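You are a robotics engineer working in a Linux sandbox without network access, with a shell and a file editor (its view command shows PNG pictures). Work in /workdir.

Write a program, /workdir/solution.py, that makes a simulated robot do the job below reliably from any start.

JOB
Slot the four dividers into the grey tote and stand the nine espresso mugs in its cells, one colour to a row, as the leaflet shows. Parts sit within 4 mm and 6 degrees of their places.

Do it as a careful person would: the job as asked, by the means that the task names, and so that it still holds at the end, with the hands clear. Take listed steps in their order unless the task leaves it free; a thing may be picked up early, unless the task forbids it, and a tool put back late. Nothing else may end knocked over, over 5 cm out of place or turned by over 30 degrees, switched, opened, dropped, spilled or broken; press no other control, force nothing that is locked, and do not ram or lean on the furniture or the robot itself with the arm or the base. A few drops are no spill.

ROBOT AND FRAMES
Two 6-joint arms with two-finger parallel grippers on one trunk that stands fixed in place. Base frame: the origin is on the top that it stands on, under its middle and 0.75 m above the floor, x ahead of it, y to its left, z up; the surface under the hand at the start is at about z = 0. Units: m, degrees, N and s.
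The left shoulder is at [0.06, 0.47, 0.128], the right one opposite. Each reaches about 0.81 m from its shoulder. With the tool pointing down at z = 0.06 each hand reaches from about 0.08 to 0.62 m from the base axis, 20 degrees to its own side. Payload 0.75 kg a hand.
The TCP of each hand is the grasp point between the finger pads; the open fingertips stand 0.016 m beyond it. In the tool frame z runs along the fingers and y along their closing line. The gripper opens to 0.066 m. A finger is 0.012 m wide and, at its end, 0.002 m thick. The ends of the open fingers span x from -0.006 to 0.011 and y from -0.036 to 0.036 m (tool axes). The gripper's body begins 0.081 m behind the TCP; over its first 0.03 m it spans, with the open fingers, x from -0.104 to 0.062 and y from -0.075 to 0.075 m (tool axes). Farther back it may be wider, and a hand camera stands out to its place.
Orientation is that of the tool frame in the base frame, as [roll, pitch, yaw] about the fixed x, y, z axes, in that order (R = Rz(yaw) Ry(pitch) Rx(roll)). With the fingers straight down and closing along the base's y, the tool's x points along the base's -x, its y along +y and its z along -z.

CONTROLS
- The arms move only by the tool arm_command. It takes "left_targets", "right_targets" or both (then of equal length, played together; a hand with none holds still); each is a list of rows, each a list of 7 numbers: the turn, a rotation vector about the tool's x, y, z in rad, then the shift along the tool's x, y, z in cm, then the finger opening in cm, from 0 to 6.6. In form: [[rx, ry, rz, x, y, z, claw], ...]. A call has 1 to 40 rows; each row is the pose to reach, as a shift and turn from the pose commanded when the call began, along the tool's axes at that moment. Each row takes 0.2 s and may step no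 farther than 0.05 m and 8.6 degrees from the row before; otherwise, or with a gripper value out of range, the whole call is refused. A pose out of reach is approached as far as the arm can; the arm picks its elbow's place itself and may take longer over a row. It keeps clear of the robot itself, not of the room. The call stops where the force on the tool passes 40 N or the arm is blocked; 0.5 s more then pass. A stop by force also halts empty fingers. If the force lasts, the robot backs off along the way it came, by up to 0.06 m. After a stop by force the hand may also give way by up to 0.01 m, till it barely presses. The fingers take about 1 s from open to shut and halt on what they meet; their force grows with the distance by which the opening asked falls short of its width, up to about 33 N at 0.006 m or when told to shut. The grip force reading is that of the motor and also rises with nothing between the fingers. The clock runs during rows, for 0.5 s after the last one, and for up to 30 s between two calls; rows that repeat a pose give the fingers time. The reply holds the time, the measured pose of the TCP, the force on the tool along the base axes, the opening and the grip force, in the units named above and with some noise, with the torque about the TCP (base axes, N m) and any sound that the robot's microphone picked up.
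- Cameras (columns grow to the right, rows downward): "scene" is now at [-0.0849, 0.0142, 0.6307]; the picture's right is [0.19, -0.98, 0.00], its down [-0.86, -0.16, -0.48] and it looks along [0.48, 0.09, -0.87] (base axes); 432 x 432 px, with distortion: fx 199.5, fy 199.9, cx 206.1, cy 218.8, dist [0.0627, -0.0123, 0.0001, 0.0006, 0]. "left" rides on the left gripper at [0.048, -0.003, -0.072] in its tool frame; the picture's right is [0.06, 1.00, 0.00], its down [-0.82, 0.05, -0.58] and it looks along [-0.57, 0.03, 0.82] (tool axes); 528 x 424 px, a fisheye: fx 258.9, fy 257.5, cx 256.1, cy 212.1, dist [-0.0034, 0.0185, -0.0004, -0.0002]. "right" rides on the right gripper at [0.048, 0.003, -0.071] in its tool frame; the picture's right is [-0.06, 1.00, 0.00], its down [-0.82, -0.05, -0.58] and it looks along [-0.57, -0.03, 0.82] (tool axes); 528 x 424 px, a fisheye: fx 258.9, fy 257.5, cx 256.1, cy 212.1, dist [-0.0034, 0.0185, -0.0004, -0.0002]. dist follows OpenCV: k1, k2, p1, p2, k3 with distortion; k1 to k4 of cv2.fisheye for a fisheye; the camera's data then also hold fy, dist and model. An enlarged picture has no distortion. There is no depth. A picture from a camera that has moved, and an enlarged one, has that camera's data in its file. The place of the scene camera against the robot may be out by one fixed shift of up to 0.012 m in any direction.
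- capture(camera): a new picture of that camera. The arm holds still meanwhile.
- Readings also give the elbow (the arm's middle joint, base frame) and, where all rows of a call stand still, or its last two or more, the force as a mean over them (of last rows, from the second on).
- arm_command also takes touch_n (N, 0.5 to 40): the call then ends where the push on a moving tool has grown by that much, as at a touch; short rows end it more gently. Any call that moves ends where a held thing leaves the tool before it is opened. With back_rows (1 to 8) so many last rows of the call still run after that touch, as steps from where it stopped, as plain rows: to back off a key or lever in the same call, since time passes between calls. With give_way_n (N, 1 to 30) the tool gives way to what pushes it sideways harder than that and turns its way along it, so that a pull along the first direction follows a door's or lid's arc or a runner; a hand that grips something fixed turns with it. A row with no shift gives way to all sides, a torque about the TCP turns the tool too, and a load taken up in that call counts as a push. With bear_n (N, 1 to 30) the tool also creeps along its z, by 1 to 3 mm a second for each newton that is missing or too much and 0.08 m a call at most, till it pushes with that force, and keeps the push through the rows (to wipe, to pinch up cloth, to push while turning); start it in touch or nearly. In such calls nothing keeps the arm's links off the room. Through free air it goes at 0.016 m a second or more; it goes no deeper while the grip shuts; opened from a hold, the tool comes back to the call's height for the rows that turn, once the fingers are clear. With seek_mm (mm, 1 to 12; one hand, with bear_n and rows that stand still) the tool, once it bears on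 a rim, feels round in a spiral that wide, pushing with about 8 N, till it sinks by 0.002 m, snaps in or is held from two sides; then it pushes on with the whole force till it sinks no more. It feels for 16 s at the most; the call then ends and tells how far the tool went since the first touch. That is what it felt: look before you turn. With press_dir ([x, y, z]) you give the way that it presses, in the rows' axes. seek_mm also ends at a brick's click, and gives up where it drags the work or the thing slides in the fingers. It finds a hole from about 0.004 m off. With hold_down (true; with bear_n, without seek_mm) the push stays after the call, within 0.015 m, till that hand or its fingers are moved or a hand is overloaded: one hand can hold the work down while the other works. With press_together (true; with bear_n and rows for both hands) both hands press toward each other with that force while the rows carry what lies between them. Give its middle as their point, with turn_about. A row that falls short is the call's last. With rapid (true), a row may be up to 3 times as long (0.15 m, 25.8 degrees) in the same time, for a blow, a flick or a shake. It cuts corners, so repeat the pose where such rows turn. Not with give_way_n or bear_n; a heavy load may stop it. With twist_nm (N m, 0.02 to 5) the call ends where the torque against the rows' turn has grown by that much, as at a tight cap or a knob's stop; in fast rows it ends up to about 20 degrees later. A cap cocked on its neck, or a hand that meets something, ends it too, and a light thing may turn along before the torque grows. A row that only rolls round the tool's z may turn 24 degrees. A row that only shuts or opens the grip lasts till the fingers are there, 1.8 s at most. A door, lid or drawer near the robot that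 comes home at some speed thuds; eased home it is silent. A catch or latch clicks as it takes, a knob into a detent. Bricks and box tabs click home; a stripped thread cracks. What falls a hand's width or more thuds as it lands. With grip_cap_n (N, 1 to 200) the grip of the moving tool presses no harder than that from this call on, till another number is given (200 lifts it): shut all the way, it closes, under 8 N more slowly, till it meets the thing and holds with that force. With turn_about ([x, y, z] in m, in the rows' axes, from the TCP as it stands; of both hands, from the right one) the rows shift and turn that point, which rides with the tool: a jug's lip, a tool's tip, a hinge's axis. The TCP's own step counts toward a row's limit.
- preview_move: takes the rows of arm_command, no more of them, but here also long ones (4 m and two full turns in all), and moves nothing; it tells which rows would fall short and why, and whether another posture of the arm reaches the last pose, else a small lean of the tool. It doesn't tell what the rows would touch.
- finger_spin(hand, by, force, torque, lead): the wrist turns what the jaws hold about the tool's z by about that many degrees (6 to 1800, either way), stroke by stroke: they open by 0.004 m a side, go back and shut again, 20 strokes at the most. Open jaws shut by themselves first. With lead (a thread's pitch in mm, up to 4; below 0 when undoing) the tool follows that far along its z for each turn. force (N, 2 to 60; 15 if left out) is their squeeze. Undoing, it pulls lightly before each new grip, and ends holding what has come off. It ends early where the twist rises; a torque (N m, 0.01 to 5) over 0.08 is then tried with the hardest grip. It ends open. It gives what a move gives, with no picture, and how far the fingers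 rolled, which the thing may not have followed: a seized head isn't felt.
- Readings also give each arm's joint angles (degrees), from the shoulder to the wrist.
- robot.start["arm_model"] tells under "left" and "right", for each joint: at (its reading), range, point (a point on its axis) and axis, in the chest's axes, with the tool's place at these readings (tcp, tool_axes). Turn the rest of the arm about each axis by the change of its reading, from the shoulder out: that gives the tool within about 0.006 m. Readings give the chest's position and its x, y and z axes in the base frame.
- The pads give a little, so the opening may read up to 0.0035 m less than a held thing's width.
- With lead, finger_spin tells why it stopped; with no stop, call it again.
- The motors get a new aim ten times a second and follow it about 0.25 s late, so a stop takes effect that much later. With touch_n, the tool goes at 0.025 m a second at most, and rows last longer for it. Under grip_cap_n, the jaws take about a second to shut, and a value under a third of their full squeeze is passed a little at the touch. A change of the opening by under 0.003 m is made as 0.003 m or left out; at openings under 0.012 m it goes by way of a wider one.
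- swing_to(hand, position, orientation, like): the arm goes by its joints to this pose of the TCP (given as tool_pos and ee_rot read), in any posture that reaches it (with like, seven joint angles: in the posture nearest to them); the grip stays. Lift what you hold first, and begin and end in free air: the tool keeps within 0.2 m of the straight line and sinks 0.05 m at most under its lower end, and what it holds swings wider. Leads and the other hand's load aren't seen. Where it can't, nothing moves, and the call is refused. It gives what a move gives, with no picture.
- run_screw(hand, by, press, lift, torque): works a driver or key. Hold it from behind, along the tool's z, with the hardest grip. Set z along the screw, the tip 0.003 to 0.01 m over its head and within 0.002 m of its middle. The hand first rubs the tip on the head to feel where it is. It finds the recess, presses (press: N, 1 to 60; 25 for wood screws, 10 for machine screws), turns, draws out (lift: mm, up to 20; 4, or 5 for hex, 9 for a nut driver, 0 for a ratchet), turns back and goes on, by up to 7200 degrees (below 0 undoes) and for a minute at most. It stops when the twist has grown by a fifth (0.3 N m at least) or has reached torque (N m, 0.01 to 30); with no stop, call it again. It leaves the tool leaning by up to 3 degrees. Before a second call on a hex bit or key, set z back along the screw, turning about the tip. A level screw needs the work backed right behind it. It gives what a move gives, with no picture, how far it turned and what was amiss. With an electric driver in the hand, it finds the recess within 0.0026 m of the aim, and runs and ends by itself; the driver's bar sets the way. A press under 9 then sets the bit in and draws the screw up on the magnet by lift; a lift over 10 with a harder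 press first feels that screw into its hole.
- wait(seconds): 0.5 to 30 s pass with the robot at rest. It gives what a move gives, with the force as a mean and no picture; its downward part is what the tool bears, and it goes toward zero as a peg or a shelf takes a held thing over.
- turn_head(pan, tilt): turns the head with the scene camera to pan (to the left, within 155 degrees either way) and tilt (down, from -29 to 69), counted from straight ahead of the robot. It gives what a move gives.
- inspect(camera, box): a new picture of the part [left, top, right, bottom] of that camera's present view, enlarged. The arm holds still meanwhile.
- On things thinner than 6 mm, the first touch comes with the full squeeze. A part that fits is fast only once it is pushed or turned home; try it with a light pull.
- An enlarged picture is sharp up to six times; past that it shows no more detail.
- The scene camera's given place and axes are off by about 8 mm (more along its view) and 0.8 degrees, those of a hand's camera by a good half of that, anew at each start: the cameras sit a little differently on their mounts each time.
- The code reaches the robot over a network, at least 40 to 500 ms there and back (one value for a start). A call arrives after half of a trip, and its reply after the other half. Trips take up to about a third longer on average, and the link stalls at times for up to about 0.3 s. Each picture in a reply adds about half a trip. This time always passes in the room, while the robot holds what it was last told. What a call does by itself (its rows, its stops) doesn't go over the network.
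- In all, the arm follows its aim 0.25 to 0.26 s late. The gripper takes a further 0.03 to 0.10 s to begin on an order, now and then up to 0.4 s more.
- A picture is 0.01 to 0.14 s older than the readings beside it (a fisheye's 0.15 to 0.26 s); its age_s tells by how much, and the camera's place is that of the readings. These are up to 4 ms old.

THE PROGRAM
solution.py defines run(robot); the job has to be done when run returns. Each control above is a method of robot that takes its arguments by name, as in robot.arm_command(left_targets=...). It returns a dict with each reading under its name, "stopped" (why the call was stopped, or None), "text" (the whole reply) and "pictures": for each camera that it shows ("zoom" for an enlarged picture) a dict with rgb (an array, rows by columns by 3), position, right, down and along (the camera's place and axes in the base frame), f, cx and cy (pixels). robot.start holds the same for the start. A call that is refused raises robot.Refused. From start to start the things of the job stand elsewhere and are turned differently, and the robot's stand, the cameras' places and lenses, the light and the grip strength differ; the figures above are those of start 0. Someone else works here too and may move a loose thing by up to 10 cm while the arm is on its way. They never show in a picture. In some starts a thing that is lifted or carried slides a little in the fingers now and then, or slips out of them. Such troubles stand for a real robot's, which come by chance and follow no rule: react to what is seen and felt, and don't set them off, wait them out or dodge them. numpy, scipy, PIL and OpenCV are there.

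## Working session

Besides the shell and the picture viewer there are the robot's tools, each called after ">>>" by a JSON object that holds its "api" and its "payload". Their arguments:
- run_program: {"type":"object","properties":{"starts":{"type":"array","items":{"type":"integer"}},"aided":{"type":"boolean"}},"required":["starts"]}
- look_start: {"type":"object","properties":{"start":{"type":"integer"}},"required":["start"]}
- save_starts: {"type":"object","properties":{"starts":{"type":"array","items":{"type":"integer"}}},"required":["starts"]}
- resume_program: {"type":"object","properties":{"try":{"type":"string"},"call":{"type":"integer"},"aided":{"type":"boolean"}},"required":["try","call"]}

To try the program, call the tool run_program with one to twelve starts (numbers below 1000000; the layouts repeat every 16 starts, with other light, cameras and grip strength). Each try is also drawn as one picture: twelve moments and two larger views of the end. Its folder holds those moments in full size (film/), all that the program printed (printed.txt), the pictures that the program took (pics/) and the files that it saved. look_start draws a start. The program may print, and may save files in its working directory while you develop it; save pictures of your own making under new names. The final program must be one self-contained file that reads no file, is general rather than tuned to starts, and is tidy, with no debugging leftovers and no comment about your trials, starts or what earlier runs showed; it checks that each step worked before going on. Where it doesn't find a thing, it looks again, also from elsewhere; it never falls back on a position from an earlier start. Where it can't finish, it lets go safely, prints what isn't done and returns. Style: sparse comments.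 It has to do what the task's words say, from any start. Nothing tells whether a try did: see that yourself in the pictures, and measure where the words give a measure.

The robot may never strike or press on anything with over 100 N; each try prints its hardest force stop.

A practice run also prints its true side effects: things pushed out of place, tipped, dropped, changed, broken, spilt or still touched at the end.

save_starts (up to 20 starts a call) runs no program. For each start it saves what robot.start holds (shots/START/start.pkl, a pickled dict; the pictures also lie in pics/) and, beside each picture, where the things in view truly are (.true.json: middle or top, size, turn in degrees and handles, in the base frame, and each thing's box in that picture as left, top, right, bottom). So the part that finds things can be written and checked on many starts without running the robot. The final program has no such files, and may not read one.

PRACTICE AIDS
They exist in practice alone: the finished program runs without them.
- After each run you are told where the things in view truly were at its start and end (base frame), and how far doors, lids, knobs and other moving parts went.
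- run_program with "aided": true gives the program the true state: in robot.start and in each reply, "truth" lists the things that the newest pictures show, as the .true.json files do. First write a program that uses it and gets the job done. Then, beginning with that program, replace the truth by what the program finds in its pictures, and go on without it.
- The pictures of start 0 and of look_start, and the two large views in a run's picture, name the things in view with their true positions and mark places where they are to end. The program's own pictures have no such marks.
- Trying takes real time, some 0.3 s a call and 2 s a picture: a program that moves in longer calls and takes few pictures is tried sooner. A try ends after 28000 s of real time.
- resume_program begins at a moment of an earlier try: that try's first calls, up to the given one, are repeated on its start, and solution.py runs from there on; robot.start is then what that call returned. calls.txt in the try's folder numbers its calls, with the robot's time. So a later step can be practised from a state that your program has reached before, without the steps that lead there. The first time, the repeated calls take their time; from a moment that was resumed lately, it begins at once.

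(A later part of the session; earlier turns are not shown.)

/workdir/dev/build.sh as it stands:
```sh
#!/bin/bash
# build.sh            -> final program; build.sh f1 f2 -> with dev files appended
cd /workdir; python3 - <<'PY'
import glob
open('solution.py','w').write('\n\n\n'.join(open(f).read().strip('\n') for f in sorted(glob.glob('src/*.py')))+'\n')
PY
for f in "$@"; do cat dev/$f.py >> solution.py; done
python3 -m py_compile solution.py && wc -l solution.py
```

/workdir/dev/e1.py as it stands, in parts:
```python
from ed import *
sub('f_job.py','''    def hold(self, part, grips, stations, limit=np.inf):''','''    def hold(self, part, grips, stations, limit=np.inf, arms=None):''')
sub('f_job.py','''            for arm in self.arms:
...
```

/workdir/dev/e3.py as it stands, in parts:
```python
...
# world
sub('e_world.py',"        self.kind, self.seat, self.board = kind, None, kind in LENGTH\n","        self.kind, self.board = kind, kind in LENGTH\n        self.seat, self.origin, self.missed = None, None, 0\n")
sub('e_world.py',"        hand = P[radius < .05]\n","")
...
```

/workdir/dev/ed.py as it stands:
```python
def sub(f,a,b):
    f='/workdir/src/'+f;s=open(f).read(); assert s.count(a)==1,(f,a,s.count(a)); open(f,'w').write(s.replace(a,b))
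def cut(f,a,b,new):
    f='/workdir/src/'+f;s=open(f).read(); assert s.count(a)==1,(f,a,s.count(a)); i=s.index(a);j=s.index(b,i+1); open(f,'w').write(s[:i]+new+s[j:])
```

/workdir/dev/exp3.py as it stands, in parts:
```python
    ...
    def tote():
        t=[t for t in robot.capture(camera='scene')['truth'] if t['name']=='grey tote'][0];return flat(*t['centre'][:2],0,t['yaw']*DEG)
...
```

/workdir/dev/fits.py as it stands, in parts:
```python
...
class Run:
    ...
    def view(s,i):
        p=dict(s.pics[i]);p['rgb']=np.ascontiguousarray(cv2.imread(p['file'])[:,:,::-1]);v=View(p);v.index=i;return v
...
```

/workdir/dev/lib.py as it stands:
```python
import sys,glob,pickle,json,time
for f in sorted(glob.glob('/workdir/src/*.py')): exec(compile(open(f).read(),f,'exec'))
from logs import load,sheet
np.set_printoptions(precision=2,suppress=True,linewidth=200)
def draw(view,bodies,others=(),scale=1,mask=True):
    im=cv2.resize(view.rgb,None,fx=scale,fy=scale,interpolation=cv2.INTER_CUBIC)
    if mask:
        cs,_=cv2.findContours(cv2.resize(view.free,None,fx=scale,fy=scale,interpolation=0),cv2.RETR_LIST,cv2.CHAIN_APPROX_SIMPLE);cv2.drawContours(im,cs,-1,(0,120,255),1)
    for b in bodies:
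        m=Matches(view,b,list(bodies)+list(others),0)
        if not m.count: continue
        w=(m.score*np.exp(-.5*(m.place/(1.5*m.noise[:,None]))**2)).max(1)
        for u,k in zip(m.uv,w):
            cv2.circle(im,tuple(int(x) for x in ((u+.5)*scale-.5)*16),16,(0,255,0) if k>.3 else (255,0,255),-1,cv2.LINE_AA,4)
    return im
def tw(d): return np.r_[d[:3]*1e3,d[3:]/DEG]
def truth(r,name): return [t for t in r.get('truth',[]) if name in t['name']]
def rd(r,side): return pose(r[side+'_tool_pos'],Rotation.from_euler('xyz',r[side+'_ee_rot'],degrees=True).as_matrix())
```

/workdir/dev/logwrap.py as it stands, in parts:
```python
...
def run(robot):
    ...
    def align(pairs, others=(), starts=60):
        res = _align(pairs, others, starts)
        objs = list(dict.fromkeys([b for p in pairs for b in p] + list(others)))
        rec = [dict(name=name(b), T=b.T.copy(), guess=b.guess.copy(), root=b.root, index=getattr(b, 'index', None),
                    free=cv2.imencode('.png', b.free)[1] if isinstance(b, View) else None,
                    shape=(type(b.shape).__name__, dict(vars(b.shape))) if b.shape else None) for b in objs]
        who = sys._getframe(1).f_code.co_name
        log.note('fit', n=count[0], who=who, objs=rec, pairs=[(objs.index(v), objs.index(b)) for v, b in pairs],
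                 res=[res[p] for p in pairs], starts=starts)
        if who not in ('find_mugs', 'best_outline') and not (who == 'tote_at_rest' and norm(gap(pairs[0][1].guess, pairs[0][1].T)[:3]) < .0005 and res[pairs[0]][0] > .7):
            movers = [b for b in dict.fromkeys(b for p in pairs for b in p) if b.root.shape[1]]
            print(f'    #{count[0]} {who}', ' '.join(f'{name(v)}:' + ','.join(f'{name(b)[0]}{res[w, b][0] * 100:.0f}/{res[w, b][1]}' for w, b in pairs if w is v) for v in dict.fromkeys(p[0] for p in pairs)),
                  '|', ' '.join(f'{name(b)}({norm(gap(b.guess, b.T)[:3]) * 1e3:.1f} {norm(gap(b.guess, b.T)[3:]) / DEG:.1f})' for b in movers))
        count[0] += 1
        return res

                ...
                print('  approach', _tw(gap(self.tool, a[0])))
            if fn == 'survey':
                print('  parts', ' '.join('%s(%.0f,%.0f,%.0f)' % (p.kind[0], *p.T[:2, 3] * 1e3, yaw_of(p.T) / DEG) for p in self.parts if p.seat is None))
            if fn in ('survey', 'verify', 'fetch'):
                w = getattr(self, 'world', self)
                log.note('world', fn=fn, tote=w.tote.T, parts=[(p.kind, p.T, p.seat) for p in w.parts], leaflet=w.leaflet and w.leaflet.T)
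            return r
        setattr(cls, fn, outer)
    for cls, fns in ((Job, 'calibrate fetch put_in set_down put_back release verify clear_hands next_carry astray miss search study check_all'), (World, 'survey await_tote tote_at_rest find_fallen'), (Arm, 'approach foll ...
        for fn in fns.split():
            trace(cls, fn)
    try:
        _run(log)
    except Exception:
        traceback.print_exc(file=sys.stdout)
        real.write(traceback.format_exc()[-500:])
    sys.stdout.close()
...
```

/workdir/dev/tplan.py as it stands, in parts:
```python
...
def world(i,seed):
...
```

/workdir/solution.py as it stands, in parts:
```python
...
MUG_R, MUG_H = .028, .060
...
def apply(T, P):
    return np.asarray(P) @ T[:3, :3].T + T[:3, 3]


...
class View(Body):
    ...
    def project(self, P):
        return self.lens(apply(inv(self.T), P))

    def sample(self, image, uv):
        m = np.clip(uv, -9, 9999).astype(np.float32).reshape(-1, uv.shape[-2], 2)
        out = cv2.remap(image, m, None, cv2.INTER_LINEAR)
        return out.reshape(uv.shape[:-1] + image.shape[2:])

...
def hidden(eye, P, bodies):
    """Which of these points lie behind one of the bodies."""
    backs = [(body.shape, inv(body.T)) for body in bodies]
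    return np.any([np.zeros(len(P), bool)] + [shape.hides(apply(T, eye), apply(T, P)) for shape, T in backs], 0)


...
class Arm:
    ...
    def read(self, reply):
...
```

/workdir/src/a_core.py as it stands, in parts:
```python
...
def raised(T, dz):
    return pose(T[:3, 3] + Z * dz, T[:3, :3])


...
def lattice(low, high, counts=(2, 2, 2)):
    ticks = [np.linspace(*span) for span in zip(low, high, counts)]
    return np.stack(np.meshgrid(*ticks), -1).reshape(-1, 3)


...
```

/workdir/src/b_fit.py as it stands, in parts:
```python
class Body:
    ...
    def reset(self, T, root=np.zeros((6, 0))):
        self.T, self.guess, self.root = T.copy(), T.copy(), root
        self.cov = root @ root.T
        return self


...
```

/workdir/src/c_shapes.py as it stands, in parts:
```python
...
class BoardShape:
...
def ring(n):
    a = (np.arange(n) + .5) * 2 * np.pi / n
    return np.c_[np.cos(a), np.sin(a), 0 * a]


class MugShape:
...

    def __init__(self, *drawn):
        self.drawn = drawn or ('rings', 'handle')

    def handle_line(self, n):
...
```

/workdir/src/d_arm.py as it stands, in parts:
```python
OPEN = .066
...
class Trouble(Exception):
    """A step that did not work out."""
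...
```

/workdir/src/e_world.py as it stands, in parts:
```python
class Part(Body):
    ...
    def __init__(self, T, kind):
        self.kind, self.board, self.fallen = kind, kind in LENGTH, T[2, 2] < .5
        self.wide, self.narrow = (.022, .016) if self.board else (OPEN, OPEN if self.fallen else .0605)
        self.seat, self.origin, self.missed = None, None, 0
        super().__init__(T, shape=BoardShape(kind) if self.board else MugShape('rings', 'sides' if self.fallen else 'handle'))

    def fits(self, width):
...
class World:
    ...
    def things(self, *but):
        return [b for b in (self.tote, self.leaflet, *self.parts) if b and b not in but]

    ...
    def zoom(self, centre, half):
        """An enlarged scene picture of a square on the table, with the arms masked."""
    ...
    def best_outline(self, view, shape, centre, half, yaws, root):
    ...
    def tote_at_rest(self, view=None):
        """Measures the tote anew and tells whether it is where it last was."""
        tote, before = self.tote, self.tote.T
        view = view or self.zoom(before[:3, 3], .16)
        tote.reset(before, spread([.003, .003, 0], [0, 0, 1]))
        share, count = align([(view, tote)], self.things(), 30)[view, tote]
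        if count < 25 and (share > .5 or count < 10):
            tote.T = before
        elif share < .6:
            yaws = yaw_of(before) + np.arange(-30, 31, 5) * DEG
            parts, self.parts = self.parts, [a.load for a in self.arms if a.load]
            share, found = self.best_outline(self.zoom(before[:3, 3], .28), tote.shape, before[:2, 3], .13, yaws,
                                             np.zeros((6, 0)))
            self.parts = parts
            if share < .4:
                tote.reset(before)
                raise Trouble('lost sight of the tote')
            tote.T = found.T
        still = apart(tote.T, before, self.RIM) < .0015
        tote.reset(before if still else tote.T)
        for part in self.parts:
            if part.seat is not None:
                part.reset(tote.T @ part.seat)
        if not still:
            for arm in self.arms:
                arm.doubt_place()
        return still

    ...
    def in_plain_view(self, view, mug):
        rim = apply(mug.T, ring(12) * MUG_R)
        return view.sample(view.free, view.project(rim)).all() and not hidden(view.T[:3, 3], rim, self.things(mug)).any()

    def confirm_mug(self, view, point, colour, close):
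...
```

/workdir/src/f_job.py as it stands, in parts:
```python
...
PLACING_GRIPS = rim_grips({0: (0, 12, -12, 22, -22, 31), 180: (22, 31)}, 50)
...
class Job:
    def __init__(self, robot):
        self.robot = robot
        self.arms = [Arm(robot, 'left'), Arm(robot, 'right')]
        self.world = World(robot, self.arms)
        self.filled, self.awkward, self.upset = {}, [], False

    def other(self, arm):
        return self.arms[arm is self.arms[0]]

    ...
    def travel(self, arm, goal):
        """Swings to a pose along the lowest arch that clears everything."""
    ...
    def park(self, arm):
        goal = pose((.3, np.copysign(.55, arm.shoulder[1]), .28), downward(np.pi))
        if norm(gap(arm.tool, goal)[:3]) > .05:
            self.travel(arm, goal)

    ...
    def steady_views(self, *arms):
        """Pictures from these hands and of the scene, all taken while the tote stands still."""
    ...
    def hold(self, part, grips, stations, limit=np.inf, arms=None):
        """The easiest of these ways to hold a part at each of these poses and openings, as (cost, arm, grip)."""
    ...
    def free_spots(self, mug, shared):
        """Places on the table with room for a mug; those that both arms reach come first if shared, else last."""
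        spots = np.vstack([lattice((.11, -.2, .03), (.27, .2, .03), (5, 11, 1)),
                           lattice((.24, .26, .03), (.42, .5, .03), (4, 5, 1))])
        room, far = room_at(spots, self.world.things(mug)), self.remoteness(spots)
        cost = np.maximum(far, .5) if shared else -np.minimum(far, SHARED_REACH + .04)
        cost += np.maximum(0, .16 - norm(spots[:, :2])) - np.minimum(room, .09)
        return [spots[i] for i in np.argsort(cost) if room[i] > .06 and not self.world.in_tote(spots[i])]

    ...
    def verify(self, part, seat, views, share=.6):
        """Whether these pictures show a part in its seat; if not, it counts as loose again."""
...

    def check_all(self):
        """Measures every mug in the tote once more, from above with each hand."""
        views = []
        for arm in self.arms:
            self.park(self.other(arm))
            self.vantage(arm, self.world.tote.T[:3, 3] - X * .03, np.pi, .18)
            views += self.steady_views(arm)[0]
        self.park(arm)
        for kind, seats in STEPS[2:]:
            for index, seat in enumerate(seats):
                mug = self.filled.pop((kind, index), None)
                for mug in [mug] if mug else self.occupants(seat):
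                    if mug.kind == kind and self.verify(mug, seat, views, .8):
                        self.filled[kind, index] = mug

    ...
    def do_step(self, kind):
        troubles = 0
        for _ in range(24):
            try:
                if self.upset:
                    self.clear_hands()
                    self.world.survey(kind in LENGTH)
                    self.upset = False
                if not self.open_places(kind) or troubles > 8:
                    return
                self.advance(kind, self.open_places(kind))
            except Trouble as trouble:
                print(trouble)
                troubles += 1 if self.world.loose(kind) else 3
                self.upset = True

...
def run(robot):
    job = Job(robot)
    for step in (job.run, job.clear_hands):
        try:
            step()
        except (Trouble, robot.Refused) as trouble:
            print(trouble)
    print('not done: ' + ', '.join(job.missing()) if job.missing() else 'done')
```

```bash
cd /workdir/dev && cat > e2.py <<'E'
from ed import *
sub('f_job.py','lattice((.24, .26, .03), (.42, .5, .03), (4, 5, 1))','lattice((.24, .26, .03), (.42, .46, .03), (4, 5, 1))')
sub('e_world.py','''            share, found = self.best_outline(self.zoom(before[:3, 3], .28), tote.shape, before[:2, 3], .13, yaws,
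                                             np.zeros((6, 0)))
            self.parts = parts
            if share < .4:
                tote.reset(before)
                raise Trouble('lost sight of the tote')
            tote.T = found.T
''','''            best, found = self.best_outline(self.zoom(before[:3, 3], .28), tote.shape, before[:2, 3], .13, yaws,
                                            np.zeros((6, 0)))
            self.parts = parts
            tote.reset(before if best < .4 else found.T)
            if best < .4 and share < .5:
                raise Trouble('lost sight of the tote')
''')
sub('f_job.py','''    def check_all(self):
''','''    def second_look(self, mug, seat):
        """Whether a mug is in its seat, as seen from right above it."""
        place = self.world.tote.T @ seat
        _, arm, grip = self.hold(mug, PLACING_GRIPS, [(raised(place, .03), OPEN)])
        if not arm:
            return False
        self.park(self.other(arm))
        self.travel(arm, raised(place @ grip, .06))
        return self.verify(mug, seat, self.steady_views(arm)[0], .8)

    def check_all(self):
''')
sub('f_job.py','''                    if mug.kind == kind and self.verify(mug, seat, views, .8):
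''','''                    if mug.kind == kind and (self.verify(mug, seat, views, .8) or self.second_look(mug, seat)):
''')
E
python3 e2.py; cd ..; grep -E "VERIFY|check_all|PLAN" runs/018_start57/out.txt | tail -42 | cut -c1-150; grep -A12 "check_all" runs/018_start57/out.txt | head -14 | cut -c1-220
```

```text
[655 t=838] PLAN red 1 [131.9 129.8] -172 left turn 16 lean 12 shift -4 final 1.3s
  VERIFY red True [-0.9 -1.   0.   0.   0.   0. ]
[702 t=900] PLAN red 2 [389.7 421.2] -136 left turn 8 lean 0 shift -3 final 0.8s
  VERIFY red True [ 0.2 -0.4  0.   0.   0.   0. ]
[742 t=964] check_all
  VERIFY blue True [ 0.9 -1.1  0.   0.   0.  -0.5]
  VERIFY blue True [-0.1 -1.2  0.   0.   0.  -1.8]
  VERIFY blue False [-1.8 -2.7  0.   0.   0.  -1.3]
  VERIFY yellow True [ 0.2 -0.6  0.   0.   0.  -0.5]
  VERIFY yellow True [-0.1 -2.   0.   0.   0.  -1.2]
  VERIFY yellow True [-0.4 -1.1  0.   0.   0.  -2.3]
  VERIFY red True [-0.7  0.8  0.   0.   0.  -0.7]
  VERIFY red True [-1.  -1.   0.   0.   0.  -1.5]
  VERIFY red True [ 0.3 -0.6  0.   0.   0.  -0.4]
[762 t=992] PLAN blue 2 [430.3  13.9] -54 left turn -172 lean -12 shift 1 stage [150.   0.] 1.8s
[775 t=1007] PLAN blue 2 [431.6  13. ] -46 left turn 0 lean 31 shift -6 stage [150.   0.] 1.4s
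[785 t=1017] PLAN blue 2 [430.8  14.4] -52 left turn 8 lean 22 shift -5 final 1.3s
  VERIFY blue True [-1.5 -1.5  0.   0.   0.  -0. ]
[830 t=1068] check_all
  VERIFY blue True [ 0.8 -0.9  0.   0.   0.  -0.5]
  VERIFY blue True [-0.3 -1.1  0.   0.   0.  -1.9]
  VERIFY blue False [-2.1 -2.7  0.   0.   0.  -0.9]
  VERIFY yellow True [ 0.3 -0.6  0.   0.   0.  -0.5]
  VERIFY yellow True [-0.1 -2.1  0.   0.   0.  -1.1]
  VERIFY yellow True [-0.4 -1.1  0.   0.   0.  -2.4]
  VERIFY red True [-0.7  0.8  0.   0.   0.  -0.6]
  VERIFY red True [-0.9 -1.   0.   0.   0.  -1.5]
  VERIFY red True [ 0.3 -0.7  0.   0.   0.  -0.5]
[850 t=1095] PLAN blue 2 [430.3  14.2] -53 left turn -172 lean -12 shift 1 stage [150.   0.] 2.4s
[860 t=1108] PLAN blue 2 [431.7  12.6] -61 left turn 24 lean 22 shift -5 final 1.7s
[871 t=1120] PLAN blue 2 [430.7  14.2] -53 left turn 8 lean 22 shift -5 final 2.1s
  VERIFY blue True [-0.3 -1.   0.   0.   0.  -0.2]
[918 t=1175] check_all
  VERIFY blue True [ 0.8 -1.1  0.   0.   0.  -0.5]
  VERIFY blue True [-0.2 -1.1  0.   0.   0.  -2.2]
  VERIFY blue True [-0.8 -2.4  0.   0.   0.  -1.7]
  VERIFY yellow True [ 0.3 -0.7  0.   0.   0.  -0.5]
  VERIFY yellow True [ 0.  -2.1  0.   0.   0.  -1.1]
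  VERIFY yellow True [-0.3 -1.   0.   0.   0.  -2.1]
  VERIFY red True [-0.7  0.8  0.   0.   0.  -0.9]
  VERIFY red True [-1.  -1.   0.   0.   0.  -1.5]
  VERIFY red True [ 0.2 -0.7  0.   0.   0.  -0.4]
[742 t=964] check_all
    #435 tote_at_rest v316:T81/113 | Tote(0.6 0.0)
    #436 verify v313:b0/0,T60/119,s67/79,s59/74,l39/72,l34/143 v315:b54/80,T63/118,s68/55,s70/79,l38/78,l39/142 | v313(2.0 0.4) blue(1.1 0.0) v315(2.2 0.6)
  VERIFY blue True [ 0.9 -1.1  0.   0.   0.  -0.5]
    #437 verify v313:b61/80,T62/119,s59/79,s59/73,l34/73,l33/142 v315:b62/104,T64/118,s67/56,s65/79,l37/78,l37/142 | v313(2.3 0.4) blue(0.3 1.6) v315(2.4 0.7)
  VERIFY blue True [-0.1 -1.2  0.   0.   0.  -1.8]
    #438 verify v313:b58/100,T59/119,s67/79,s59/73,l37/73,l34/143 v315:b0/0,T63/118,s67/56,s70/79,l39/78,l38/142 | v313(2.0 0.4) blue(1.2 1.5) v315(2.2 0.6)
  VERIFY blue False [-1.8 -2.7  0.   0.   0.  -1.3]
    #439 verify v313:y47/38,T60/119,s64/79,s59/73,l37/73,l33/142 v315:y68/95,T63/118,s69/56,s65/79,l36/80,l37/142 | v313(2.5 0.4) yellow(0.5 0.0) v315(1.8 0.5)
  VERIFY yellow True [ 0.2 -0.6  0.   0.   0.  -0.5]
    #440 verify v313:y67/66,T61/119,s63/79,s59/74,l37/73,l33/143 v315:y70/80,T64/118,s68/56,s67/79,l39/80,l38/142 | v313(1.7 0.3) yellow(0.6 1.2) v315(2.0 0.6)
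  VERIFY yellow True [-0.1 -2.   0.   0.   0.  -1.2]
    #441 verify v313:y68/118,T59/119,s62/79,s60/74,l35/73,l33/143 v315:y53/28,T64/118,s67/57,s68/79,l39/80,l38/142 | v313(1.3 0.3) yellow(0.7 1.7) v315(2.5 0.7)
--
```

```bash
cd /workdir && cat src/c_spot.py; dev/build.sh; awk 'length>120 {print FILENAME": "FNR": "length}' src/*.py; python3 -m pyflakes solution.py 2>&1 | head
```

```text
def plan_of(view, z, centre, half, step):
    """The log picture resampled on a level square, with its points and which of them are in view."""
    ticks = np.arange(-half, half + step / 2, step)
    P = np.stack(np.broadcast_arrays(centre[0] + ticks[:, None], centre[1] + ticks, z), -1)
    uv = view.project(P)
    seen = (view.sample(view.free, uv) > 0) & ((P - view.T[:3, 3]) @ view.T[:3, 2] > .01)
    return view.sample(view.log, uv), P, seen


def peaks(score, floor, radius, limit):
    top = cv2.dilate(score.astype(np.float32), np.ones((2 * radius + 1,) * 2, np.uint8))
    found, kept = np.argwhere((score.astype(np.float32) >= top) & (score > floor)), []
    for at in sorted(map(tuple, found), key=lambda k: -score[k]):
        if len(kept) < limit and all(np.abs(np.subtract(at, k)).max() > radius for k in kept):
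            kept.append(at)
    return kept


def spot_outline(view, shape, centre, half, yaws, limit=6):
    """Rough poses of a large shape on the table, best first, from its blurred outline."""
    step = .008
    scale = view.focal[0] / norm(np.r_[centre[:2], 0] - view.T[:3, 3])
    blur = max(1., .6 * step * scale)
    soft = cv2.GaussianBlur(view.log, (0, 0), blur)
    slopes = [np.gradient(soft, axis=a) * 2.5 * blur * view.free[..., None] for a in (1, 0)]
    ticks = np.arange(-half, half + step / 2, step)
    shifts = np.stack(np.broadcast_arrays(ticks[:, None], ticks, 0.), -1)
    scores = []
    for yaw in yaws:
        T = flat(*centre[:2], 0, yaw)
        E = shape.edges(apply(inv(T), view.T[:3, 3]))
        E = E[::max(1, len(E) // 45)]
        P = apply(T, E[:, :3])
        uv = view.project(P)
        normal = unit(view.project(P + E[:, 3:6] @ T[:3, :3].T * 1e-4) - uv)[:, ::-1] * [1, -1]
        normal *= np.sign((normal * (view.project(P + E[:, 6:9] @ T[:3, :3].T * 1e-4) - uv)).sum(1))[:, None]
        uv = view.project(shifts[:, :, None] + P)
        slope = sum((view.sample(s, uv) * (E[:, 9:12] * n[:, None])).sum(-1) for s, n in zip(slopes, normal.T))
        slope = np.maximum(slope, 0)
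        scores.append((slope / (slope + .15)) @ E[:, 13] / E[:, 13].sum())
    scores = np.array(scores)
    found = [(scores[(k, *at)], flat(*(centre[:2] + shifts[at][:2]), 0, yaws[k]))
             for k in range(len(yaws)) for at in peaks(scores[k], .2, 3, 2)]
    return [T for _, T in sorted(found, key=lambda f: -f[0])[:limit]]


def paint(log):
    """For each mug colour, which of these log pixels have it."""
    rg, gb = log[..., 0] - log[..., 1], log[..., 1] - log[..., 2]
    return {'blue': rg + gb < -.35, 'red': (rg > .5) & (gb < .5 * rg), 'yellow': (gb > .6) & (gb > 1.6 * rg)}


def spot_mugs(view, centre, half, z=MUG_H):
    """Rough rim centres and colours of upright mugs: white rings round a coloured inside."""
    step = .002
    log, P, seen = plan_of(view, z, centre, half, step)
    white = log.min(2)
    wide = cv2.dilate(white, np.ones((2, 2), np.uint8))
    total, count = np.zeros(white.shape), np.zeros(white.shape)
    for d in ring(20)[:, :2] / step:
        rim, inside = (tuple(-np.round(d * r).astype(int)) for r in (.0255, .017))
        ok = np.roll(seen, rim, (0, 1)) & np.roll(seen, inside, (0, 1))
        total += ok * np.clip((np.roll(wide, rim, (0, 1)) - np.roll(white, inside, (0, 1))) / .9, -1, 1)
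        count += ok
    found = []
    for at in peaks(cv2.GaussianBlur(total / np.maximum(count, 15), (0, 0), .7), .55, 12, 30):
        uv = view.project(P[at] + np.array([ring(16) * r for r in (.008, .013, .017, .0195)]))
        share, colour = max((hits.mean(1).max(), colour) for colour, hits in paint(view.sample(view.log, uv)).items())
        if share > .45:
            found.append((P[at], colour))
    return found


def has_wall(view, rim):
    """Whether anything but the bare table shows beneath a rim; the mouth of a fallen mug looks like one too."""
    toward = view.T[:3, 3] - rim
    wall = [apply(flat(*rim, np.arctan2(toward[1], toward[0]) + turn * DEG), X * MUG_R - Z * depth)
            for turn in (-30, 0, 30) for depth in (.015, .025, .035, .045)]
    log = view.sample(view.log, view.project(np.array(wall)))
    return np.any([*paint(log).values(), np.ptp(log, axis=1) < .3], 0).mean() > .2


def lying(x, y, heading, roll):
    """A mug on its side: its middle at x, y, its mouth towards the heading, its handle rolled up from below."""
    return flat(x, y, MUG_R, heading) @ pose(X * MUG_H / 2, rot(Y * 90 * DEG) @ rot(Z * roll))


def spot_fallen(views, colour, centre, half, others):
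    """How well the paint in these views matches a mug that lies on its side, and its likeliest pose."""
    P, normal, coloured = MugShape().paintwork()
    hits = [np.dstack([paint(v.log)[colour], np.ptp(v.log, axis=2) < .3]) for v in views]
    votes = [cv2.GaussianBlur((2. * h - 1) * v.free[..., None], (0, 0), .8) for h, v in zip(hits, views)]

    def match(x, y, heading, roll, shifts, others=()):
        T, total, count = lying(x, y, heading, roll), 0, 0
        points, facing = apply(T, P), normal @ T[:3, :3].T
        for view, vote in zip(views, votes):
            weight = (facing * unit(view.T[:3, 3] - points)).sum(1)
            count += weight[weight > .2].sum()
            weight *= (weight > .2) & ~hidden(view.T[:3, 3], points, others)
            found = view.sample(vote, view.project(shifts[:, None] + points))
            total = total + np.where(coloured, found[..., 0], found[..., 1]) @ weight
        return total.max() / count, (*((x, y) + shifts[total.argmax(), :2]), heading, roll)

    grid = centre * [1, 1, 0] + lattice((-half, -half, .04), (half, half, .04), (60, 60, 1))
    amount = sum(v.sample(h[..., 0] * np.float32(v.free), v.project(grid)) for h, v in zip(hits, views))
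    amount = cv2.GaussianBlur((amount * (room_at(grid, others) > 0)).reshape(60, 60), (0, 0), .6 / half)
    rough, fine = (lattice((-r, -r, 0), (r, r, 0), (n, n, 1)) for r, n in ((.04, 17), (.006, 7)))
    found = []
    for at in peaks(amount, .04, int(1.2 / half), 3):
        at = grid.reshape(60, 60, 3)[at]
        shifts = rough[room_at(at + rough, others) > .018]
        found += [match(*at[:2], heading * DEG, roll * DEG, shifts) for heading in range(0, 360, 12)
                  for roll in (60, -60, 100, -100, 140, -140, 180) if len(shifts)]
    for step, keep in ((5 * DEG, 12), (3 * DEG, 3)):
        found = [match(x, y, heading + turn, roll + more, fine, others)
                 for _, (x, y, heading, roll) in sorted(found)[-keep:]
                 for turn in (-step, 0, step) for more in (-2.5 * step, 0, 2.5 * step)]
    share, best = max(found, default=(0, (0, 0, 0, 0)))
    return share, lying(*best)


def handle_votes(view, mug, others):
    """Evidence for each of 90 turns of the handle about the mug's axis: a pale line, darker on both sides."""
    shape, eye = mug.shape, view.T[:3, 3]
    P, along = shape.handle_line(10)
    turns = np.array([mug.T[:3, :3] @ rot(Z * a) for a in np.arange(90) * 4 * DEG])
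    P = (np.einsum('aij,nj->ani', turns, P) + mug.T[:3, 3]).reshape(-1, 3)
    side = unit(np.cross(np.einsum('aij,nj->ani', turns, along).reshape(-1, 3), eye - P)) * .0058
    uv = [view.project(P + k * side) for k in (0, 1, -1)]
    mid, a, b = (view.sample(view.log, u) for u in uv)
    seen = np.all([view.sample(view.free, u) > 0 for u in uv], 0) & ~hidden(eye, P, {mug, *others})
    pale = np.clip(1.5 - np.ptp(mid, axis=1) / .4, 0, 1)
    ridge = [np.clip((mid - flank).mean(1) / .25, 0, 1) for flank in (a, b)]
    return (seen * (pale * (.15 + .85 * ridge[0] * ridge[1]) - .25)).reshape(90, -1).sum(1)


def board_kind(view, T):
    """'long' for a brown top edge, 'short' for a white one, told against the ground round it."""
    along = np.linspace(-.09, .09, 25)[:, None] * X
    top = np.median(view.sample(view.log, view.project(apply(T, along))), 0)
    return 'long' if top[0] - top[2] > .38 else 'short'


def spot_boards(view, centre, half, z=RACK_TOP):
    """Rough poses of dividers standing on edge: pale lines of their length."""
    step = .001
    log, P, seen = plan_of(view, z, centre, half, step)
    red, n = np.ascontiguousarray(log[..., 0]), len(log)
    found = []
    for angle in np.arange(-90, 90, 1.5):
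        M = cv2.getRotationMatrix2D((n / 2 - .5, n / 2 - .5), -angle, 1)
        turned = cv2.blur(cv2.warpAffine(red, M, (n, n)), (1, 5))
        ok = cv2.warpAffine(seen.astype(np.float32), M, (n, n)) > .99
        ok &= np.roll(ok, 4, 1) & np.roll(ok, -4, 1)
        ridge = np.clip((turned - np.maximum(np.roll(turned, 4, 1), np.roll(turned, -4, 1))) / .1, 0, 1) * ok
        ridge = cv2.dilate(ridge, np.ones((1, 3), np.uint8))
        score = 1.6 * cv2.blur(ridge, (1, 222), borderType=0) - .6 * cv2.blur(ridge, (1, 270), borderType=0) * 1.2
        for row, col in peaks(cv2.GaussianBlur(score, (0, 0), 1), .35, 12, 6):
            v, u = cv2.invertAffineTransform(M) @ [col, row, 1]
            found.append((score[row, col], flat(*(P[0, 0, :2] + np.array([u, v]) * step), z, angle * DEG)))
    kept = []
    for _, T in sorted(found, key=lambda f: -f[0]):
        if all(abs(apply(inv(K), T[:3, 3])[1]) > .012 or norm(K[:3, 3] - T[:3, 3]) > .2 for K in kept):
            kept.append(T)
    return kept[:10]


1877 solution.py
src/e_world.py: 8: 126
src/e_world.py: 160: 121
python3.13: No module named pyflakes
```

```bash
cd /workdir/dev && cat > e3.py <<'E'
from ed import *
sub('c_spot.py',"""'long' for a brown top edge, 'short' for a white one, told against the ground round it.""","""'long' for a brown top edge, 'short' for a white one.""")
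sub('c_spot.py',"- .6 * cv2.blur(ridge, (1, 270), borderType=0) * 1.2","- .72 * cv2.blur(ridge, (1, 270), borderType=0)")
sub('e_world.py','''        super().__init__(T, shape=BoardShape(kind) if self.board else MugShape('rings', 'sides' if self.fallen else 'handle'))
''','''        shape = BoardShape(kind) if self.board else MugShape('rings', 'sides' if self.fallen else 'handle')
        super().__init__(T, shape=shape)
''')
sub('e_world.py','''        rim = apply(mug.T, ring(12) * MUG_R)
        return view.sample(view.free, view.project(rim)).all() and not hidden(view.T[:3, 3], rim, self.things(mug)).any()
''','''        rim, eye = apply(mug.T, ring(12) * MUG_R), view.T[:3, 3]
        return view.sample(view.free, view.project(rim)).all() and not hidden(eye, rim, self.things(mug)).any()
''')
sub('f_job.py','''            except Trouble as trouble:
                print(trouble)
                troubles +=''','''            except (Trouble, self.robot.Refused) as trouble:
                print(trouble)
                troubles +=''')
sub('f_job.py','''        except (Trouble, robot.Refused) as trouble:
            print(trouble)
    print(''','''        except (Trouble, robot.Refused, np.linalg.LinAlgError) as trouble:
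            print(trouble)
    print(''')
sub('c_shapes.py','''    def __init__(self, *drawn):
        self.drawn = drawn or ('rings', 'handle')
''','''    def __init__(self, *drawn):
        self.drawn = drawn
''')
E
python3 e3.py; cd ..; sed -i "s/who not in ('find_mugs', 'best_outline')/who not in ('find_mugs', 'confirm_mug', 'best_outline')/; s/search study check_all'/search study check_all second_look'/" dev/logwrap.py; dev/build.sh; grep -n "MugShape(" src/*.py; python3 - <<'E'
import ast,re,collections
s=open('/workdir/solution.py').read();t=ast.parse(s)
names=collections.Counter(re.findall(r'[A-Za-z_]\w*',s))
defs=set()
for n in ast.walk(t):
    if isinstance(n,(ast.FunctionDef,ast.ClassDef)): defs.add(n.name)
    if isinstance(n,ast.Name) and isinstance(n.ctx,ast.Store): defs.add(n.id)
    if isinstance(n,ast.Attribute) and isinstance(n.ctx,ast.Store): defs.add(n.attr)
print([d for d in defs if names[d]<2])
for f in ast.walk(t):
    if isinstance(f,ast.FunctionDef):
        st={n.id for n in ast.walk(f) if isinstance(n,ast.Name) and isinstance(n.ctx,ast.Store)}|{a.arg for a in f.args.args}
        ld={n.id for n in ast.walk(f) if isinstance(n,ast.Name) and isinstance(n.ctx,ast.Load)}
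        u=st-ld-{'_','self'}
        if u: print(f.name,u)
E
grep -n "print(" src/*.py; grep -c REFUSED runs/01[578]*/out.txt | grep -v ":0"
```

```text
1878 solution.py
src/c_spot.py:90:    P, normal, coloured = MugShape().paintwork()
src/e_world.py:8:        shape = BoardShape(kind) if self.board else MugShape('rings', 'sides' if self.fallen else 'handle')
src/e_world.py:168:        rim = Body(flat(*point[:2], height), spread([.003, .003, .006 * close], 0), MugShape('rings'))
['BROWNISH']
edges {'eye'}
hides {'eye'}
edges {'eye'}
src/f_job.py:652:                print(trouble)
src/f_job.py:682:            print(trouble)
src/f_job.py:683:    print('not done: ' + ', '.join(job.missing()) if job.missing() else 'done')
```

```bash
cd /workdir && sed -i '/^BROWNISH = /d' src/b_fit.py && dev/build.sh logwrap && cat dev/judge.py
```

```text
2008 solution.py
# judge.py RUN...  (aided runs: last logged truth)   |   judge.py - "tote x y yaw; l x y yaw; ..." (mm)
from lib import *
def judge(things):
    tote=[t for t in things if t[0]=='t'][0];T=flat(tote[1],tote[2],0,tote[3]*DEG)
    if not -135<tote[3]<45: T=T@HALF_TURN
    worst=[0,0];n=0;used=set()
    for k,x,y,yaw in things:
        if k=='t': continue
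        kind,seats=[s for s in STEPS if s[0][0]==k][0];p=apply(inv(T),[x,y,0])[:2];best=None
        for i,s in enumerate(seats):
            c=apply(s,[0 if kind in LENGTH else .0085,0,0])[:2]
            e=(norm(c-p)*1e3,abs(wrap(yaw*DEG-yaw_of(T@s),np.pi if kind in LENGTH else 2*np.pi))/DEG,i)
            best=min(best or e,e)
        used.add((k,best[2]));worst=np.maximum(worst,best[:2]);n+=1
        if best[0]>2.8 or best[1]>3.5: print('   ',kind,x,y,'%.1f mm %.1f deg'%best[:2])
    return f'{n} parts in {len(used)} places, worst {worst[0]:.1f} mm {worst[1]:.1f} deg'
if sys.argv[1]=='-':
    for a in sys.argv[2:]:
        print(judge([(s.split()[0],float(s.split()[1])/1e3,float(s.split()[2])/1e3,float(s.split()[3])) for s in a.split(';')]))
else:
    for run in sys.argv[1:]:
        L=load(run,rgb=False)
        for n,kw,r in L[::-1]:
            t=[x for x in r.get('truth',[]) if x['name']=='grey tote' or 'divider' in x['name'] or 'mug' in x['name']]
            if len(t)==14: break
        print(run,judge([('t' if 'tote' in x['name'] else x['name'][0],*x['centre'][:2],x['yaw']) for x in t]))
```

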